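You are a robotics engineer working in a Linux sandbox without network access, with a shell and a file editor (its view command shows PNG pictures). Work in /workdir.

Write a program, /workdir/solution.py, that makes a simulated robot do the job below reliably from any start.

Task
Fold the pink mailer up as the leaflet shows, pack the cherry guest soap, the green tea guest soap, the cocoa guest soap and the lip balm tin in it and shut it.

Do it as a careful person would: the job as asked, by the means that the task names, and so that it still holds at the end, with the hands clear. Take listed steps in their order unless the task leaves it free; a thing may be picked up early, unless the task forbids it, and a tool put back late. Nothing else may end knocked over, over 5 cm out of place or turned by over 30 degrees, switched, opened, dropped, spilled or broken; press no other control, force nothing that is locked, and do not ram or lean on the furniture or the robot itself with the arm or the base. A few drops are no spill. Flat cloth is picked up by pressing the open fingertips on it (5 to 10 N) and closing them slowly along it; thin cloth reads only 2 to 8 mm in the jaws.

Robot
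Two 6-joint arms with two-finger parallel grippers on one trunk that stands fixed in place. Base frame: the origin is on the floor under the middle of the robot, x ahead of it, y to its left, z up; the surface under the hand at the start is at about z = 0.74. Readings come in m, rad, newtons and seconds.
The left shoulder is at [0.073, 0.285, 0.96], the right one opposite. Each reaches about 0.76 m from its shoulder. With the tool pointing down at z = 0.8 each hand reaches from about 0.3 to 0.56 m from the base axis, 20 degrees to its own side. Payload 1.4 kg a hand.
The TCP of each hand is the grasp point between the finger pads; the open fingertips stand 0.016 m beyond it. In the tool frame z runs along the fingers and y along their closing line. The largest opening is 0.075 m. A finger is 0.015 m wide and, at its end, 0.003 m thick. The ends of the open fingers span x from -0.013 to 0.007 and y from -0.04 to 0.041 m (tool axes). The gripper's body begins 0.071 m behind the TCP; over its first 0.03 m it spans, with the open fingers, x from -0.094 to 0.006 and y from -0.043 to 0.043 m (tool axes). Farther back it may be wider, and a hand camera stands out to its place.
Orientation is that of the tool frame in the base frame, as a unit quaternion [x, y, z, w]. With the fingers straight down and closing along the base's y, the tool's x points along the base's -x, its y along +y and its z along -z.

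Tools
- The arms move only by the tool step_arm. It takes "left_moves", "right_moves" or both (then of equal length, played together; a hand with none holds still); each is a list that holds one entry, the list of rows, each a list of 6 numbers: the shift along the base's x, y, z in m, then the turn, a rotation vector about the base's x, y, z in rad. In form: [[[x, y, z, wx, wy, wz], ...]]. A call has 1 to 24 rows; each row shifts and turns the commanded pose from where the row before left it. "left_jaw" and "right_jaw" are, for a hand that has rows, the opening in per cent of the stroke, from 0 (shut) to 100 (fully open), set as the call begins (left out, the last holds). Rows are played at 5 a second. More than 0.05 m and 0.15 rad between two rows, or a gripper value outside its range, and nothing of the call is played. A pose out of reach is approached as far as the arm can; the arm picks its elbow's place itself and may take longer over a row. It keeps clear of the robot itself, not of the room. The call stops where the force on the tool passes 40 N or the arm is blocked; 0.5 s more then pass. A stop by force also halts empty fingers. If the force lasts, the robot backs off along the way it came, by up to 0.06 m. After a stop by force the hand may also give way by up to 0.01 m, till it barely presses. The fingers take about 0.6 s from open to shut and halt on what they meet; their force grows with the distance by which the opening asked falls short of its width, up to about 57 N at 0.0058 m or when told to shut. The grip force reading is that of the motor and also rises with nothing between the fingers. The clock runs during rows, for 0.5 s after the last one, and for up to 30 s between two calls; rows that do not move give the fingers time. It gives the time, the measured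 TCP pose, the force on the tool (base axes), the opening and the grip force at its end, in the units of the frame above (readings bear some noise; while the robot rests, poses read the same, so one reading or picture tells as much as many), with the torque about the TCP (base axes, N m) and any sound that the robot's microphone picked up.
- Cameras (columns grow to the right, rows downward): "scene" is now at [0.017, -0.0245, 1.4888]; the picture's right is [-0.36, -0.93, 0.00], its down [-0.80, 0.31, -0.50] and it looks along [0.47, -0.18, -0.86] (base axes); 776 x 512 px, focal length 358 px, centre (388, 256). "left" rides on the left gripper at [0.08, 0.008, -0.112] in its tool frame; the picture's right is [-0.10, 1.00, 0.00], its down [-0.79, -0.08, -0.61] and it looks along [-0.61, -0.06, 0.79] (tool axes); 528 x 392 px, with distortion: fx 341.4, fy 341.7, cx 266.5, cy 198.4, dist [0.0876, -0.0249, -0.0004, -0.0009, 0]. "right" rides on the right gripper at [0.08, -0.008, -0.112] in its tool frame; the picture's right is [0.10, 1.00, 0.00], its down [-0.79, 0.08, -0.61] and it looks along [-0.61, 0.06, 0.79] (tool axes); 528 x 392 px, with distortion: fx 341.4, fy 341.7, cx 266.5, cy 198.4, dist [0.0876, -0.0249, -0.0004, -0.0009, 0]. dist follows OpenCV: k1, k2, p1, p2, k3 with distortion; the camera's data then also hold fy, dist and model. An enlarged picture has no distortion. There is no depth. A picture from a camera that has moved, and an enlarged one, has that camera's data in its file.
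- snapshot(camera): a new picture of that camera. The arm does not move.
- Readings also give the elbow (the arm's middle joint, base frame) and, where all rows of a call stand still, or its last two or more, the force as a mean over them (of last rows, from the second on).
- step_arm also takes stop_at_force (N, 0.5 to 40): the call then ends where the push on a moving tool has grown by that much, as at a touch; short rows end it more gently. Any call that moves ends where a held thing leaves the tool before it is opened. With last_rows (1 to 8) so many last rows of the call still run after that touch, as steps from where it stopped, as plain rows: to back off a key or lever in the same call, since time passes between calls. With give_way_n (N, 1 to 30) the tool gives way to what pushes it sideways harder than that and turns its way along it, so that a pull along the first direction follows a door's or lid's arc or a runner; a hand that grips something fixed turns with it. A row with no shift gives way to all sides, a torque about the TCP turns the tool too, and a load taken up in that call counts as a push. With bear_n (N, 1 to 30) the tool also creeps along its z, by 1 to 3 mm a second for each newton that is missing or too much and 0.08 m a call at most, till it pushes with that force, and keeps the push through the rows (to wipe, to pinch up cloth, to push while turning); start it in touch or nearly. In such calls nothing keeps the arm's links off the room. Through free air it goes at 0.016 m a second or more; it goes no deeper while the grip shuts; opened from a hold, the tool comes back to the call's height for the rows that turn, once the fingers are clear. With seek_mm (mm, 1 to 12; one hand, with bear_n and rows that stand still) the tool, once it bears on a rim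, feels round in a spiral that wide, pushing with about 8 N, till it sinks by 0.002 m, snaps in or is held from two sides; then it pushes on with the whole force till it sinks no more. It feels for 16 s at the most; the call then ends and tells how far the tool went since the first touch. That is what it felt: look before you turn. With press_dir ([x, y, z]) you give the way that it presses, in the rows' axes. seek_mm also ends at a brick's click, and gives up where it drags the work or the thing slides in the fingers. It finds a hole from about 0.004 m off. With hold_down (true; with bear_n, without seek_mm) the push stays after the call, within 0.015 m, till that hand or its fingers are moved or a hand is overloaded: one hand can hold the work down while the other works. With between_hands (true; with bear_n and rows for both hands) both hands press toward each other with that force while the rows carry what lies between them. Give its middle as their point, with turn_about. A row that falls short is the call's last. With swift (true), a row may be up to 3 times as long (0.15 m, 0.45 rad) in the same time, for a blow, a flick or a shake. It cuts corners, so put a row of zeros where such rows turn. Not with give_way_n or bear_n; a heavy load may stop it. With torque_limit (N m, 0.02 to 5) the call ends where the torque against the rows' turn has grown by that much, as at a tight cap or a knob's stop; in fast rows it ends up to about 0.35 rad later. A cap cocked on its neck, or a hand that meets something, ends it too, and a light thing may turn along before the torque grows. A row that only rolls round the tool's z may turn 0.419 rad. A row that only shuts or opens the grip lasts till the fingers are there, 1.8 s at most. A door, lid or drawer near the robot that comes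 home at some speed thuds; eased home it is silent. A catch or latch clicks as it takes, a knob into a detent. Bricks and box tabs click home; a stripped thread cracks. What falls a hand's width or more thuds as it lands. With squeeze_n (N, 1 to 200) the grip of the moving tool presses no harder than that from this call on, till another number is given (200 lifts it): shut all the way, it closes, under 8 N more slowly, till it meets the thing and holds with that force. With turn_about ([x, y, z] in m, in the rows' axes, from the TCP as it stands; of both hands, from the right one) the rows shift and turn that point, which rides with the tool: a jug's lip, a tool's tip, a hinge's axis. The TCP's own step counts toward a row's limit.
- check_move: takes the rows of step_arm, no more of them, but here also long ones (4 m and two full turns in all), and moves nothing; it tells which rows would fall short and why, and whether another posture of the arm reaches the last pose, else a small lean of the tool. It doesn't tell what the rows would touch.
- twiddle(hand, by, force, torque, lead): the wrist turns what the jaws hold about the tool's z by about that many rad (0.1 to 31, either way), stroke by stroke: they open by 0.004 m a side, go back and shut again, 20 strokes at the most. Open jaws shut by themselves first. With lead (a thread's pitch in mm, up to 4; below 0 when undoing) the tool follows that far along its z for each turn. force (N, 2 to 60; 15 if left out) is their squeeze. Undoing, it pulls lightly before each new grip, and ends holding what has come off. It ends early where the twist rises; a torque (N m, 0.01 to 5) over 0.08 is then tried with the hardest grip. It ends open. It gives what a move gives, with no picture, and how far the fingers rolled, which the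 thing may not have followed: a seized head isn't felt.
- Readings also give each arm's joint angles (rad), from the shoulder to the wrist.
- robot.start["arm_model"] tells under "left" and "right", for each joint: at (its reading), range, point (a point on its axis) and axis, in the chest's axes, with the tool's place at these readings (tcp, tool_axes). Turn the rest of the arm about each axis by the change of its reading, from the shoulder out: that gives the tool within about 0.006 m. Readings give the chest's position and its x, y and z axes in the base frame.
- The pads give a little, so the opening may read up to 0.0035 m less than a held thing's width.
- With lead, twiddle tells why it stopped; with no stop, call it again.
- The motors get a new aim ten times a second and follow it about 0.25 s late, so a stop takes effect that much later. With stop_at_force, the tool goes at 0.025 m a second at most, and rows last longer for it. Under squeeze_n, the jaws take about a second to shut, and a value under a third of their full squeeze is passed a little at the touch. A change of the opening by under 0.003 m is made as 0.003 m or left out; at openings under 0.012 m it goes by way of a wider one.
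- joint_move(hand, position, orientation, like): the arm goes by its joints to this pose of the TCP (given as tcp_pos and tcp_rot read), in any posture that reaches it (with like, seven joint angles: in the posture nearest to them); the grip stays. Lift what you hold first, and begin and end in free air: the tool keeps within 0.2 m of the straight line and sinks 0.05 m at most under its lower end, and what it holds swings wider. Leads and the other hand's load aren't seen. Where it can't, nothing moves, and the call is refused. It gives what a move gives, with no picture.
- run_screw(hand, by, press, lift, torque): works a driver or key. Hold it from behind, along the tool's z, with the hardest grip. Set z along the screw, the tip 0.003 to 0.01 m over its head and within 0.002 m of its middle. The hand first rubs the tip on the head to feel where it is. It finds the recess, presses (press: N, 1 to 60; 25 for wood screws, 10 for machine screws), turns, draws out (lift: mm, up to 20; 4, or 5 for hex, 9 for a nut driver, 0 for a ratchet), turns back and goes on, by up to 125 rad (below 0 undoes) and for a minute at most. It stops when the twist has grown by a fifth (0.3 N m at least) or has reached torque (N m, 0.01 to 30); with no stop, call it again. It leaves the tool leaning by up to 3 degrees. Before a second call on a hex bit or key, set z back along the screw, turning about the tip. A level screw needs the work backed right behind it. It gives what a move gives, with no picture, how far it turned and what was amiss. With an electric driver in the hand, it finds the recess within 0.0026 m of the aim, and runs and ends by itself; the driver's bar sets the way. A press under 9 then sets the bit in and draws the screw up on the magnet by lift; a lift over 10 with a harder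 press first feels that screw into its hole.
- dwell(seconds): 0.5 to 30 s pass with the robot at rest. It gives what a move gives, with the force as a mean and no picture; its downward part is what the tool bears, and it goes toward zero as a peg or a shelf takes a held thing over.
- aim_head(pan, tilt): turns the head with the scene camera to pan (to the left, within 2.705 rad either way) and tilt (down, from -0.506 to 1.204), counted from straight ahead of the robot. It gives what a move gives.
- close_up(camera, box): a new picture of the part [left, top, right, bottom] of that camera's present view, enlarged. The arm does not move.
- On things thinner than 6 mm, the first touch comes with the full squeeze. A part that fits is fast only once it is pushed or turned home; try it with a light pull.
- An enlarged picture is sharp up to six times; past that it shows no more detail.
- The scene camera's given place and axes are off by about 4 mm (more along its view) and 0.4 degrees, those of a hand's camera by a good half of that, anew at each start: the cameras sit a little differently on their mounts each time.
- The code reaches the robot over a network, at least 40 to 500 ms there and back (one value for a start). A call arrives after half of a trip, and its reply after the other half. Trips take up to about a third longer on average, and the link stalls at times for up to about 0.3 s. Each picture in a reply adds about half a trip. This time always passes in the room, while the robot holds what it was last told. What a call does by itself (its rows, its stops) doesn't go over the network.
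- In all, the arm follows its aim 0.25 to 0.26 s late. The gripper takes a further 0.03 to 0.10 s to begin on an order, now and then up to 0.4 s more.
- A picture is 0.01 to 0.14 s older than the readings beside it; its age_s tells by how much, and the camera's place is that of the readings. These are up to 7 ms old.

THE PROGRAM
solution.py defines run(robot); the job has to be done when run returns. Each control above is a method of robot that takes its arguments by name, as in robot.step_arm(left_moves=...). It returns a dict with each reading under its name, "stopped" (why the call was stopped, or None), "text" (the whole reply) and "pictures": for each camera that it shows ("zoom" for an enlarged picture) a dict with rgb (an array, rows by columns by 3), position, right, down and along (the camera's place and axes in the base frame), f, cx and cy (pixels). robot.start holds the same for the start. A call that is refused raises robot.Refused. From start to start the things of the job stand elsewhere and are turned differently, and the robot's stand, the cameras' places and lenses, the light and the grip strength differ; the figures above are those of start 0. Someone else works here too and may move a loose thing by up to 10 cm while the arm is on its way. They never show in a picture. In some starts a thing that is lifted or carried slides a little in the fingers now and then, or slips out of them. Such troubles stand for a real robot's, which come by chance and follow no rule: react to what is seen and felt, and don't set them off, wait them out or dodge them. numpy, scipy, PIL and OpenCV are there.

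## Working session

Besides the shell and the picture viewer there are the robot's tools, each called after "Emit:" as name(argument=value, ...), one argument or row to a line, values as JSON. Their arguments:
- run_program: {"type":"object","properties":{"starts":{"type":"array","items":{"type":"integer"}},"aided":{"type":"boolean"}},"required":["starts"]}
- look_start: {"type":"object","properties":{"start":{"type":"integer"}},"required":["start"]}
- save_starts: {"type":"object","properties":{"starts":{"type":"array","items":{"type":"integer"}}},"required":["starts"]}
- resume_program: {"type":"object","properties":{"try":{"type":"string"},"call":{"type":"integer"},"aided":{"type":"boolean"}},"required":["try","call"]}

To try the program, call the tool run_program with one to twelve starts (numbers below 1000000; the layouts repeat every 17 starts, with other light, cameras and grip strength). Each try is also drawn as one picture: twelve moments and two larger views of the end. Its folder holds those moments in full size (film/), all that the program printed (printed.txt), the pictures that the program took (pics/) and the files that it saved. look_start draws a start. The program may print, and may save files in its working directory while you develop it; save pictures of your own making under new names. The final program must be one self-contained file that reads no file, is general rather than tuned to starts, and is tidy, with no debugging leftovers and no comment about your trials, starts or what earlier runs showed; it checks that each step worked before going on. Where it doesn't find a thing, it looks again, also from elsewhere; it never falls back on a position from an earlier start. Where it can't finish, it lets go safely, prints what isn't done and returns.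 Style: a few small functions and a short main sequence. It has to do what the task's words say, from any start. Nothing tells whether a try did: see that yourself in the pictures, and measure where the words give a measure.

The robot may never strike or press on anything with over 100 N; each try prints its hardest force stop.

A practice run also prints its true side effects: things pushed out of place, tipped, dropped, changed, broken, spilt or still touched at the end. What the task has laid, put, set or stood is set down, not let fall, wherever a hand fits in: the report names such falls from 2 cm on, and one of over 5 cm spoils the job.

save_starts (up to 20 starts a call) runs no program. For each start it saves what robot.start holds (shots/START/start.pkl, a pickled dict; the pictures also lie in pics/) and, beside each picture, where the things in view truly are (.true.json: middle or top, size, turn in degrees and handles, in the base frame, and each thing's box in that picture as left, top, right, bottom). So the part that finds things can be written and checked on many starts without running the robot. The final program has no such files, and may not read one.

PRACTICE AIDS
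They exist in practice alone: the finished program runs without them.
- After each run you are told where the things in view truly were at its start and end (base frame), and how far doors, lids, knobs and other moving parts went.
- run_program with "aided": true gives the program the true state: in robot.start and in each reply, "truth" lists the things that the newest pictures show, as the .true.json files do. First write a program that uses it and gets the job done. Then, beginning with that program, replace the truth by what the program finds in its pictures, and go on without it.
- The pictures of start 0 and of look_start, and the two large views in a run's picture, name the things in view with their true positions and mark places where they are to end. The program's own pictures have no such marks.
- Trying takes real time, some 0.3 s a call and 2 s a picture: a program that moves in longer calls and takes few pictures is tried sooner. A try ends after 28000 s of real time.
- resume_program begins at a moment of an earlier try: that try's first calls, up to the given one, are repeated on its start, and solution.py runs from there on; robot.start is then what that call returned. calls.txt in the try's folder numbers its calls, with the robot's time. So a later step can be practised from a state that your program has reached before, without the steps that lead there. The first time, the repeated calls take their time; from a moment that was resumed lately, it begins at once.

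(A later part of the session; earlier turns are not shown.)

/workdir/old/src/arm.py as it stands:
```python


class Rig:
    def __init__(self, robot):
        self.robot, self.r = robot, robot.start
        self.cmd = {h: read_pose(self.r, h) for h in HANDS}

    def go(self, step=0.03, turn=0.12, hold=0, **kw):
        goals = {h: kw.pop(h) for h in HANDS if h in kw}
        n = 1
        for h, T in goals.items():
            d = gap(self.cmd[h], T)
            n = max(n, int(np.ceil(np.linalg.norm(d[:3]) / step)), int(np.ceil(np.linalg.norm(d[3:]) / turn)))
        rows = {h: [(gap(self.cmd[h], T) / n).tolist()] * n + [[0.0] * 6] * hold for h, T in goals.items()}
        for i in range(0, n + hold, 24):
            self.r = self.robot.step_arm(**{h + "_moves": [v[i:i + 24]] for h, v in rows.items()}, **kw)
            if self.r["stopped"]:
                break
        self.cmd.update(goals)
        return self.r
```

```bash
cd /workdir; ls; cat solution.py; wc -l dev.py src/*.py
```

```text
G.pkl
G2.pkl
cal_1.pkl
cal_14.pkl
calfit.py
caltest.py
dev.py
exp.py
fitbody.py
fitcol.py
fitcol2.py
geo.py
last.sh
mont.py
offcal.py
old
pics
runs
shots
solution.py
src
start0
stiff.py
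stiff2.py
stiff3.py
tab.py
topview.py
exec(open('/workdir/dev.py').read())
def run(robot):
    g=Dev(robot,14,('098_start14',163)); o='left'; h='right'; arm=g.arms[o]; s=SIDE[o]; sync(g); a=g.arms[h]
    seat(g,o)
    g.go(h,a.q); g.go(h,jaw=22,rest=1); g.go(h,a.solve(pose(25*Z)@a.tip()@pose([0,0,-50])),tag='let go'); sync(g)
    s=-1
    Rh=pickR(g,h,[((az,p,l),ori(s,az,p,l)) for az in range(-180,180,30) for p in (0,15) for l in (25,)],[(0,s*218,3),(0,s*218,50)],0,other=False)
    g.hold(h,(0,s*218),Rh,N=8,up=55); sync(g)
    R=pickR(g,o,[((az,p,l),ori(s,az,p,l),p/30) for az in (90,-90) for p in (0,5,10) for l in (-40,-30,-20,-10)],[(0,s*150,30),(0,s*85,5)],56,skip=('rfe','rbe'))
    g.travel(o,g.q(o,(0,s*152,32),R),jaw=56); g.look((0,-100,50),150)
    g.go(o,g.q(o,(0,s*115,30),R),g.q(o,(0,s*84,14),R),step=12,tag='ears')
    g.go(o,arm.leaning(g.q(o,(0,s*84,2),R),[0,0,-4]),step=5,turn=.03); g.press(o,[0,0,-12],step=8,turn=.06)
    leave(g,h,45); g.look((0,-100,50),150)
  402 dev.py
   55 src/a_math.py
  122 src/b_arm.py
   54 src/c_card.py
  113 src/e_rig.py
  746 total
```

View /workdir/pics/m.png

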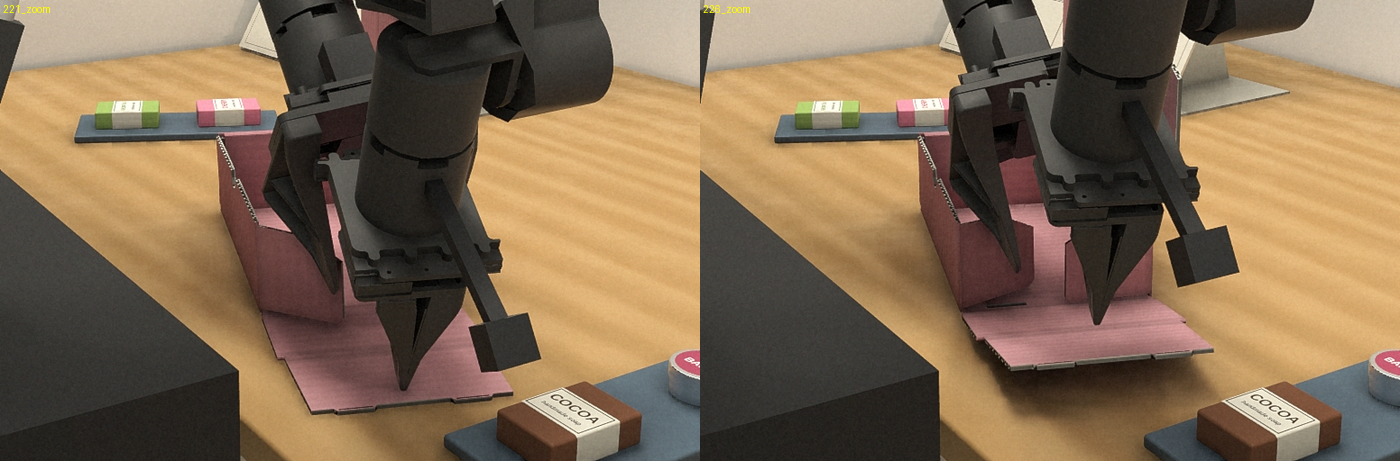

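```bash
cd /workdir; cat src/a_math.py src/b_arm.py src/c_card.py src/e_rig.py
```

```text
import numpy as np
import cv2
from scipy.spatial.transform import Rotation

X, Y, Z = np.eye(3)
SIDE = {"left": 1, "right": -1}
OTHER = {"left": "right", "right": "left"}
TABLE = 740.0


def spin(v):
    return cv2.Rodrigues(np.asarray(v, float))[0]


def rot(axis, degrees):
    return spin(np.asarray(axis, float) / np.linalg.norm(axis) * np.radians(degrees))


def turns(axis, angle):
    """Rotation matrices about a coordinate axis, for an array of angles in rad."""
    R = np.zeros(np.shape(angle) + (3, 3))
    i, j = (axis + 1) % 3, (axis + 2) % 3
    R[..., axis, axis] = 1
    R[..., i, i] = R[..., j, j] = np.cos(angle)
    R[..., j, i] = np.sin(angle)
    R[..., i, j] = -R[..., j, i]
    return R


def pose(p, R=np.eye(3)):
    T = np.zeros(np.broadcast_shapes(np.shape(p)[:-1], np.shape(R)[:-2]) + (4, 4))
    T[..., :3, :3], T[..., :3, 3], T[..., 3, 3] = R, p, 1
    return T


def inv(T):
    return pose(-T[:3, :3].T @ T[:3, 3], T[:3, :3].T)


def apply(T, p):
    return np.asarray(p, float) @ T[:3, :3].T + T[:3, 3]


def about(point, R):
    """The turn R about a point."""
    return pose(point - R @ np.asarray(point, float), R)


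def gap(A, B):
    """The shift and the rotation vector that lead from one pose to another."""
    return np.r_[B[:3, 3] - A[:3, 3], Rotation.from_matrix(B[:3, :3] @ A[:3, :3].T).as_rotvec()]


def norm(v):
    return np.linalg.norm(v, axis=-1)


# The arms. The working point of a hand is the middle between its fingertips.
DOWN = np.diag([-1.0, 1.0, -1.0])
UPPER, FORE, CRANK, WRIST = 263.93, 245.0, 60.06, 74.73
TIP, TCP = np.array([44.0, 0.0, 181.56]), pose([0, 0, -16.0])
LOW = np.array([-2.583, -1.536, 0.5, -1.536, -1.536, -2.059])
HIGH = np.array([3.019, 2.059, 3.054, 1.536, 1.536, 2.059])
STIFFNESS = np.array([80, 80, 80, 10, 10, 10]) * 1000.0
FRICTION = np.radians([0.3, 0.8, 0.5, 0.5, 0.4, 0.3])
SHELF = np.array([[-1000, -440, 795], [162, 440, 860]])

# Spheres that cover an arm: link (6 hand, 3 wrist, 2 forearm), x, y, z, radius, and whether it rides on a finger.
# Those with a y have a twin on the other side.
BALLS = [(6, 0, 1, -5, 5, 1), (6, -1, 2, -15, 7, 1), (6, -4, 2, -26, 9, 1), (6, -17, 2, -26, 6, 1), (6, -3, 3, -42, 9, 1),
         (6, -16, 3, -42, 9, 1), (6, -30, 3, -40, 7, 1), (6, -4, 6, -60, 11, 1), (6, -24, 6, -60, 11, 1),
         (6, -46, 6, -58, 10, 1), (6, -6, 10, -80, 13, 1), (6, -35, 10, -78, 13, 1), (6, -62, 10, -76, 13, 1),
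         (6, -85, 12, -79, 13, 1), (6, -10, 30, -100, 15, 0), (6, -44, 30, -100, 15, 0), (6, -82, 30, -101, 15, 0),
         (6, -10, 0, -100, 15, 0), (6, -84, 0, -111, 20, 0), (6, -44, 0, -134, 31, 0), (6, -45, 0, -177, 33, 0),
         (6, 84, 0, -137, 20, 0), (6, 45, 0, -140, 10, 0), (6, 10, 0, -140, 10, 0),
         (3, -73, 0, 78, 30, 0), (3, -71, 0, 51, 30, 0), (3, -5, 0, 4, 49, 0),
         (2, -60, 0, 195, 38, 0), (2, -60, 0, 135, 37, 0), (2, -60, 0, 75, 40, 0)]
BALLS = np.array(BALLS + [(k, x, -y, z, r, -f) for k, x, y, z, r, f in BALLS if y], float)
RADII = BALLS[:, 4]
AT_TIP = (BALLS[:, 0] == 6) & (BALLS[:, 3] > -30)


def shoulder(hand):
    return np.array([60.0, 300.0 * SIDE[hand], 960.0])


def chain(hand, q):
    """The frames of the six joints and of the fingertips, for an array of joint angles."""
    s = SIDE[hand]
    steps = ((shoulder(hand), 2, -s), (20 * X, 1, 1), (UPPER * Z, 1, 1), ([-CRANK, 0, FORE], 1, 1),
             (WRIST * Z, 0, -s), (0 * Z, 2, -s))
    frames = [np.eye(4)]
    for k, (link, axis, sign) in enumerate(steps):
        frames.append(frames[-1] @ pose(link, turns(axis, sign * q[..., k])))
    return frames[1:] + [frames[-1] @ pose(TIP)]


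def joints(hand, T):
    """The joint angles for an array of fingertip poses; out of reach, the elbow's angle falls under its range."""
    s, R = SIDE[hand], T[..., :3, :3]
    w = T[..., :3, 3] - R @ TIP - shoulder(hand)
    yaw = np.arctan2(w[..., 1], w[..., 0])
    R = turns(2, -yaw) @ R
    pitch = np.arctan2(R[..., 0, 2], R[..., 2, 2]) % (2 * np.pi)
    R = turns(1, -pitch) @ R
    r, z = norm(w[..., :2]) - 20 - WRIST * np.sin(pitch), w[..., 2] - WRIST * np.cos(pitch)
    fore = np.hypot(FORE, CRANK)
    c = (r * r + z * z - UPPER ** 2 - fore ** 2) / (2 * UPPER * fore)
    bend = np.arccos(np.clip(c, -1, 1))
    q2 = np.arctan2(r, z) - np.arctan2(fore * np.sin(bend), UPPER + fore * np.cos(bend))
    q3 = bend + np.arctan2(CRANK, FORE) - np.maximum(c - 1, 0) * 10
    return np.stack([-s * yaw, q2, q3, pitch - q2 - q3, -s * np.arctan2(-R[..., 1, 2], R[..., 2, 2]),
                     -s * np.arctan2(-R[..., 0, 1], R[..., 0, 0])], -1)


def jacobian(hand, q, point=(0, 0, 0)):
    """How a point of the hand shifts (three columns) and the hand turns (three more) with each joint."""
    frames, s = chain(hand, q), SIDE[hand]
    axes = np.array([F[:3, :3] @ a for F, a in zip(frames, (-s * Z, Y, Y, Y, -s * X, -s * Z))])
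    return np.c_[np.cross(axes, apply(frames[6], point) - np.array(frames)[:6, :3, 3]), axes]


def spheres(hand, q, opening):
    frames, local = chain(hand, q), BALLS[:, 1:4] + np.outer(BALLS[:, 5], Y) * opening / 2
    centres = np.zeros(q.shape[:-1] + (len(BALLS), 3), np.float32)
    for k in (2, 3, 6):
        on = BALLS[:, 0] == k
        centres[..., on, :] = local[on] @ np.swapaxes(frames[k][..., :3, :3], -1, -2) + frames[k][..., None, :3, 3]
    return centres


def shelf_gap(centres):
    to_shelf = norm(np.maximum(0, np.maximum(SHELF[0] - centres, centres - SHELF[1])))
    return (np.minimum(to_shelf, norm(abs(centres) - shoulder("left")) - 62) - RADII).min(-1)


def arm_gap(a, b):
    d = (a * a).sum(-1)[..., :, None] + (b * b).sum(-1)[..., None, :] - 2 * a @ np.swapaxes(b, -1, -2)
    return (np.sqrt(np.maximum(d, 0)) - RADII[:, None] - RADII).min((-1, -2))


class Arm:
    """One arm: its joints as read and as commanded, and the errors between what is read and what is true."""

    def __init__(self, hand, reply):
        self.hand, self.errors = hand, np.zeros(17)
        self.read(reply)
        self.aim = self.q

    def read(self, reply):
        R = Rotation.from_quat(reply[self.hand + "_tcp_rot"]).as_matrix()
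        self.tcp = pose(np.array(reply[self.hand + "_tcp_pos"]) * 1000, R)
        self.q = joints(self.hand, self.tcp @ inv(TCP))
        self.opening = max(reply[self.hand + "_width"] * 1000, 0)

    def stand(self, errors=None):
        e = self.errors if errors is None else errors
        return pose(e[12:15]) @ about(shoulder(self.hand), spin([e[15], e[16], 0]))

    def tip(self, q=None, errors=None):
        e = self.errors if errors is None else errors
        return self.stand(e) @ chain(self.hand, (self.q if q is None else q) + e[:6])[6]

    def solve(self, T):
        return joints(self.hand, inv(self.stand()) @ T) - self.errors[:6]

    def balls(self, q, opening):
        return apply(self.stand(), spheres(self.hand, q + self.errors[:6], opening))

    def leaning(self, q, force, point=(0, 0, 0), torque=(0, 0, 0)):
        """The command that makes the soft joints rest at q while the hand pushes with this force."""
        return q + jacobian(self.hand, q, point) @ np.r_[force, torque] / STIFFNESS

    def push(self):
        """The force with which the fingertips push, from how far the joints trail their command."""
        J = jacobian(self.hand, self.q)[:, :3]
        return np.linalg.lstsq(J / (STIFFNESS * FRICTION)[:, None], (self.aim - self.q) / FRICTION, rcond=None)[0]


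# The mailer as a flat drawing: x toward the lid, y to the left, from the middle of its floor.
# A panel is given by its parent, a point on its crease, the axis about which it folds up, and its outline.
CARD = 3.0
EAR = [(67.3, 100), (67.3, 156.8), (70.5, 160), (109.8, 160), (122.7, 137), (125.5, 100)]
PANELS = {
    "base": (None, None, None, [(-64, -103.2), (-64, 103.2), (64, 103.2), (64, -103.2)]),
    "front": ("base", (-64, 0), Y, [(-64, -101.3), (-127, -101.3), (-127, -10.3), (-121.5, -9), (-118, -5.5), (-116.5, 0),
                                    (-118, 5.5), (-121.5, 9), (-127, 10.3), (-127, 101.3), (-64, 101.3)]),
    "back": ("base", (64, 0), -Y, [(64, -101.3), (64, 101.3), (127.3, 101.3), (127.3, -101.3)]),
    "lid": ("back", (127.3, 0), -Y, [(127.3, -93.7), (127.3, 93.7), (252, 93.7), (252, -93.7)]),
    "tuck": ("lid", (251, 0), -Y, [(251, -88.3), (251, 88.3), (288, 88.3), (296, 86.7), (303, 82), (307.8, 75), (309.5, 67),
                                   (309.5, -67), (307.8, -75), (303, -82), (296, -86.7), (288, -88.3)]),
}
for _h, _s in SIDE.items():
    for _name, _parent, _v, _shape in (
            ("front ear", "front", 99.8, [(-u, v) for u, v in EAR]),
            ("back ear", "back", 99.8, EAR),
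            ("outer", "base", 103.2, [(-64.2, 103.2), (-65.3, 110), (-65.3, 167.6), (65.3, 167.6), (65.3, 110), (64.2, 103.2)]),
            ("top", _h + " outer", 166.4, [(-61.3, 166.4), (-61.2, 173.1), (61.2, 173.1), (61.3, 166.4)]),
            ("inner", _h + " top", 173.1, [(-61.2, 173.1), (-58.2, 234.5), (58.2, 234.5), (61.2, 173.1)]),
            ("wing", "lid", 91.4, [(129.8, 91.4), (131, 102), (135.5, 111), (143, 120), (153, 129), (166, 138), (182, 147),
                                   (226.2, 147), (246, 91.4)])):
        PANELS[f"{_h} {_name}"] = (_parent, (0, _s * _v), _s * X, [(u, _s * v) for u, v in _shape])
SLOTS = [[(a * 20.5, b * 95), (a * 20.5, b * 99.5), (a * 47, b * 99.5), (a * 47, b * 95)] for a in (1, -1) for b in (1, -1)]


def frames(M, angles):
    """Where each panel's part of the flat drawing lies, with the floor at M and the creases at these angles."""
    out = {}
    for name, (parent, at, axis, _) in PANELS.items():
        out[name] = out[parent] @ about([*at, CARD / 2], rot(axis, angles.get(name, 0.0))) if parent else M
    return out


def prism(outline, low, high):
    """The bounding planes (rows of normal and offset) of a convex prism: always eight sides, then its two faces."""
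    hull = cv2.approxPolyDP(cv2.convexHull(np.float32(outline), clockwise=False), 2.0, True)[:, 0].astype(float)
    d = np.roll(hull, -1, 0) - hull
    n = np.c_[d[:, 1], -d[:, 0]] / norm(d)[:, None]
    sides = np.c_[n, np.zeros(len(n)), -(n @ np.array(outline).T).max(1)]
    return np.r_[sides[np.arange(8) % len(sides)], [[0, 0, -1, low], [0, 0, 1, -high]]]


PRISMS = {name: prism(panel[3], 0, CARD) for name, panel in PANELS.items()}


def solid_gap(centres, radii, planes):
    """The least distance between the spheres and the prisms."""
    planes = np.float32(planes).transpose(1, 0, 2)
    d = planes[..., :3] @ np.float32(centres).reshape(-1, 3).T + planes[..., 3:]
    d = np.hypot(np.maximum(d[:8].max(0), 0), np.maximum(d[8:].max(0), 0)).min(0)
    return (d.reshape(centres.shape[:-1]) - radii).min(-1)


class Trouble(Exception):
    pass


def tool(yaw, lean=0, toward=0):
    """Fingers down, turned by yaw, then leaned to point toward that azimuth (degrees)."""
    return rot(rot(Z, toward) @ -Y, lean) @ rot(Z, yaw) @ DOWN


ANY_WAY = np.array([tool(yaw, lean, toward) for lean in range(0, 91, 10) for toward in range(0, 360 if lean else 1, 20)
                    for yaw in range(0, 360, 15)])
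MARGINS = np.array([6, 10, 8, 6, 12])


class Rig:
    """The robot with what is known of its surroundings, and the ways to move among them."""

    def __init__(self, robot):
        self.robot, self.reply = robot, robot.start
        self.arms = {hand: Arm(hand, robot.start) for hand in SIDE}
        self.M, self.angles, self.clutter = None, {}, {}
        self.random = np.random.default_rng(0)

    def solids(self, angles={}, skip=()):
        parts = frames(angles.get("floor", self.M), {**self.angles, **angles}) if self.M is not None else {}
        return [PRISMS[name] @ inv(T) for name, T in parts.items() if name not in skip] + \
               [planes for name, planes in self.clutter.items() if name not in skip]

    def room(self, hand, q, opening, angles={}, skip=(), other=True, touching=True):
        """For joint angles: the slack to the joints' ends (degrees) and the gaps to shelf, table, things and other arm."""
        arm, mate = self.arms[hand], self.arms[OTHER[hand]]
        read, true = spheres(hand, q, opening), arm.balls(q, opening)
        use = ~AT_TIP if touching else RADII > 0
        gaps = [np.degrees(np.minimum(q - LOW, HIGH - q).min(-1)), np.minimum(shelf_gap(read), shelf_gap(true) + 5),
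                (true[..., 2] - RADII)[..., use].min(-1) - TABLE, np.full(q.shape[:-1], 99.0), np.full(q.shape[:-1], 99.0)]
        if solids := self.solids(angles, skip):
            gaps[3] = solid_gap(true[..., use, :], RADII[use], solids)
        if other:
            gaps[4] = np.minimum(arm_gap(read, spheres(mate.hand, mate.aim, mate.opening)),
                                 arm_gap(true, mate.balls(mate.q, mate.opening)) + 5)
        return np.stack(gaps, -1)

    def play(self, paths, step=30.0, turn=0.12, rest=0, **options):
        """Leads each given hand through its list of joint angles; returns whether all went as told."""
        rows = {}
        for hand, path in paths.items():
            arm, poses = self.arms[hand], []
            for a, b in zip([arm.aim] + list(path), path):
                fine = chain(hand, np.linspace(a, b, 9))[6] @ TCP
                d = np.array([gap(A, B) for A, B in zip(fine, fine[1:])])
                count = int(8 * max(norm(d[:, :3]).max() / step, norm(d[:, 3:]).max() / turn)) + 1
                poses += list(chain(hand, np.linspace(a, b, count + 1)[1:])[6] @ TCP)
            poses = [chain(hand, arm.aim)[6] @ TCP] + poses
            rows[hand] = [(gap(A, B) * [0.001, 0.001, 0.001, 1, 1, 1]).tolist() for A, B in zip(poses, poses[1:])]
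            arm.aim = path[-1]
        count = max(map(len, rows.values())) + rest
        for i in range(0, count, 24):
            moves = {hand + "_moves": [(r + [[0.0] * 6] * count)[i:min(i + 24, count)]] for hand, r in rows.items()}
            self.reply = self.robot.step_arm(**moves, **options)
            for arm in self.arms.values():
                arm.read(self.reply)
            if self.reply["stopped"] or any("out of reach" in key for key in self.reply):
                for arm in self.arms.values():
                    arm.aim = arm.q
                return False
        return True

    def go(self, hand, *path, jaw=None, **options):
        if jaw is not None:
            options[hand + "_jaw"] = float(np.clip(jaw / 0.75, 0, 100))
        return self.play({hand: path or [self.arms[hand].aim]}, **options)

    def route(self, hand, goal, opening, skip=()):
        """A clear way through joint space, by growing a tree from either end and then cutting corners."""
        start = self.arms[hand].aim
        ends = self.room(hand, np.array([start, goal]), opening, skip=skip, touching=False)
        weights = np.array([4, 4, 3, 2, 2, 1])

        def clear(a, b):
            q = np.linspace(a, b, int(norm((b - a) * weights) / 0.1) + 2)
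            need = MARGINS * [1, 1.5, 3, 3, 2]
            for end, at in zip(ends, (start, goal)):
                need = np.minimum(need, end - 1 + 12 * norm((q - at) * weights)[:, None])
            return (self.room(hand, q, opening, skip=skip, touching=False) >= need).all()

        trees, way = [[[start]], [[goal]]], [start, goal] if clear(start, goal) else None
        for k in range(600):
            if way:
                break
            mine, theirs = trees[k % 2], trees[1 - k % 2]
            to = np.clip(start + self.random.random() * (goal - start) + self.random.normal(0, 0.2 + k / 600, 6), LOW, HIGH)
            branch = min(mine, key=lambda b: norm((b[-1] - to) * weights))
            to = branch[-1] + (to - branch[-1]) * min(1, self.random.uniform(0.3, 1.5) / norm((to - branch[-1]) * weights))
            if clear(branch[-1], to):
                mine.append(branch + [to])
                near = min(theirs, key=lambda b: norm((b[-1] - to) * weights))
                if clear(to, near[-1]):
                    way = (mine[-1] + near[::-1])[::1 - 2 * (k % 2)]
        if not way:
            return None
        short = [0]
        while short[-1] < len(way) - 1:
            i = short[-1]
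            short.append(next(j for j in range(len(way) - 1, i, -1) if j == i + 1 or clear(way[i], way[j])))
        return [way[i] for i in short[1:]]

    def travel(self, hand, goal, jaw=None, skip=()):
        opening = self.arms[hand].opening
        way = self.route(hand, goal, opening if jaw is None else max(jaw, opening), skip)
        if way is None or not self.go(hand, *way, jaw=jaw):
            raise Trouble(f"the {hand} hand finds no clear way")
```

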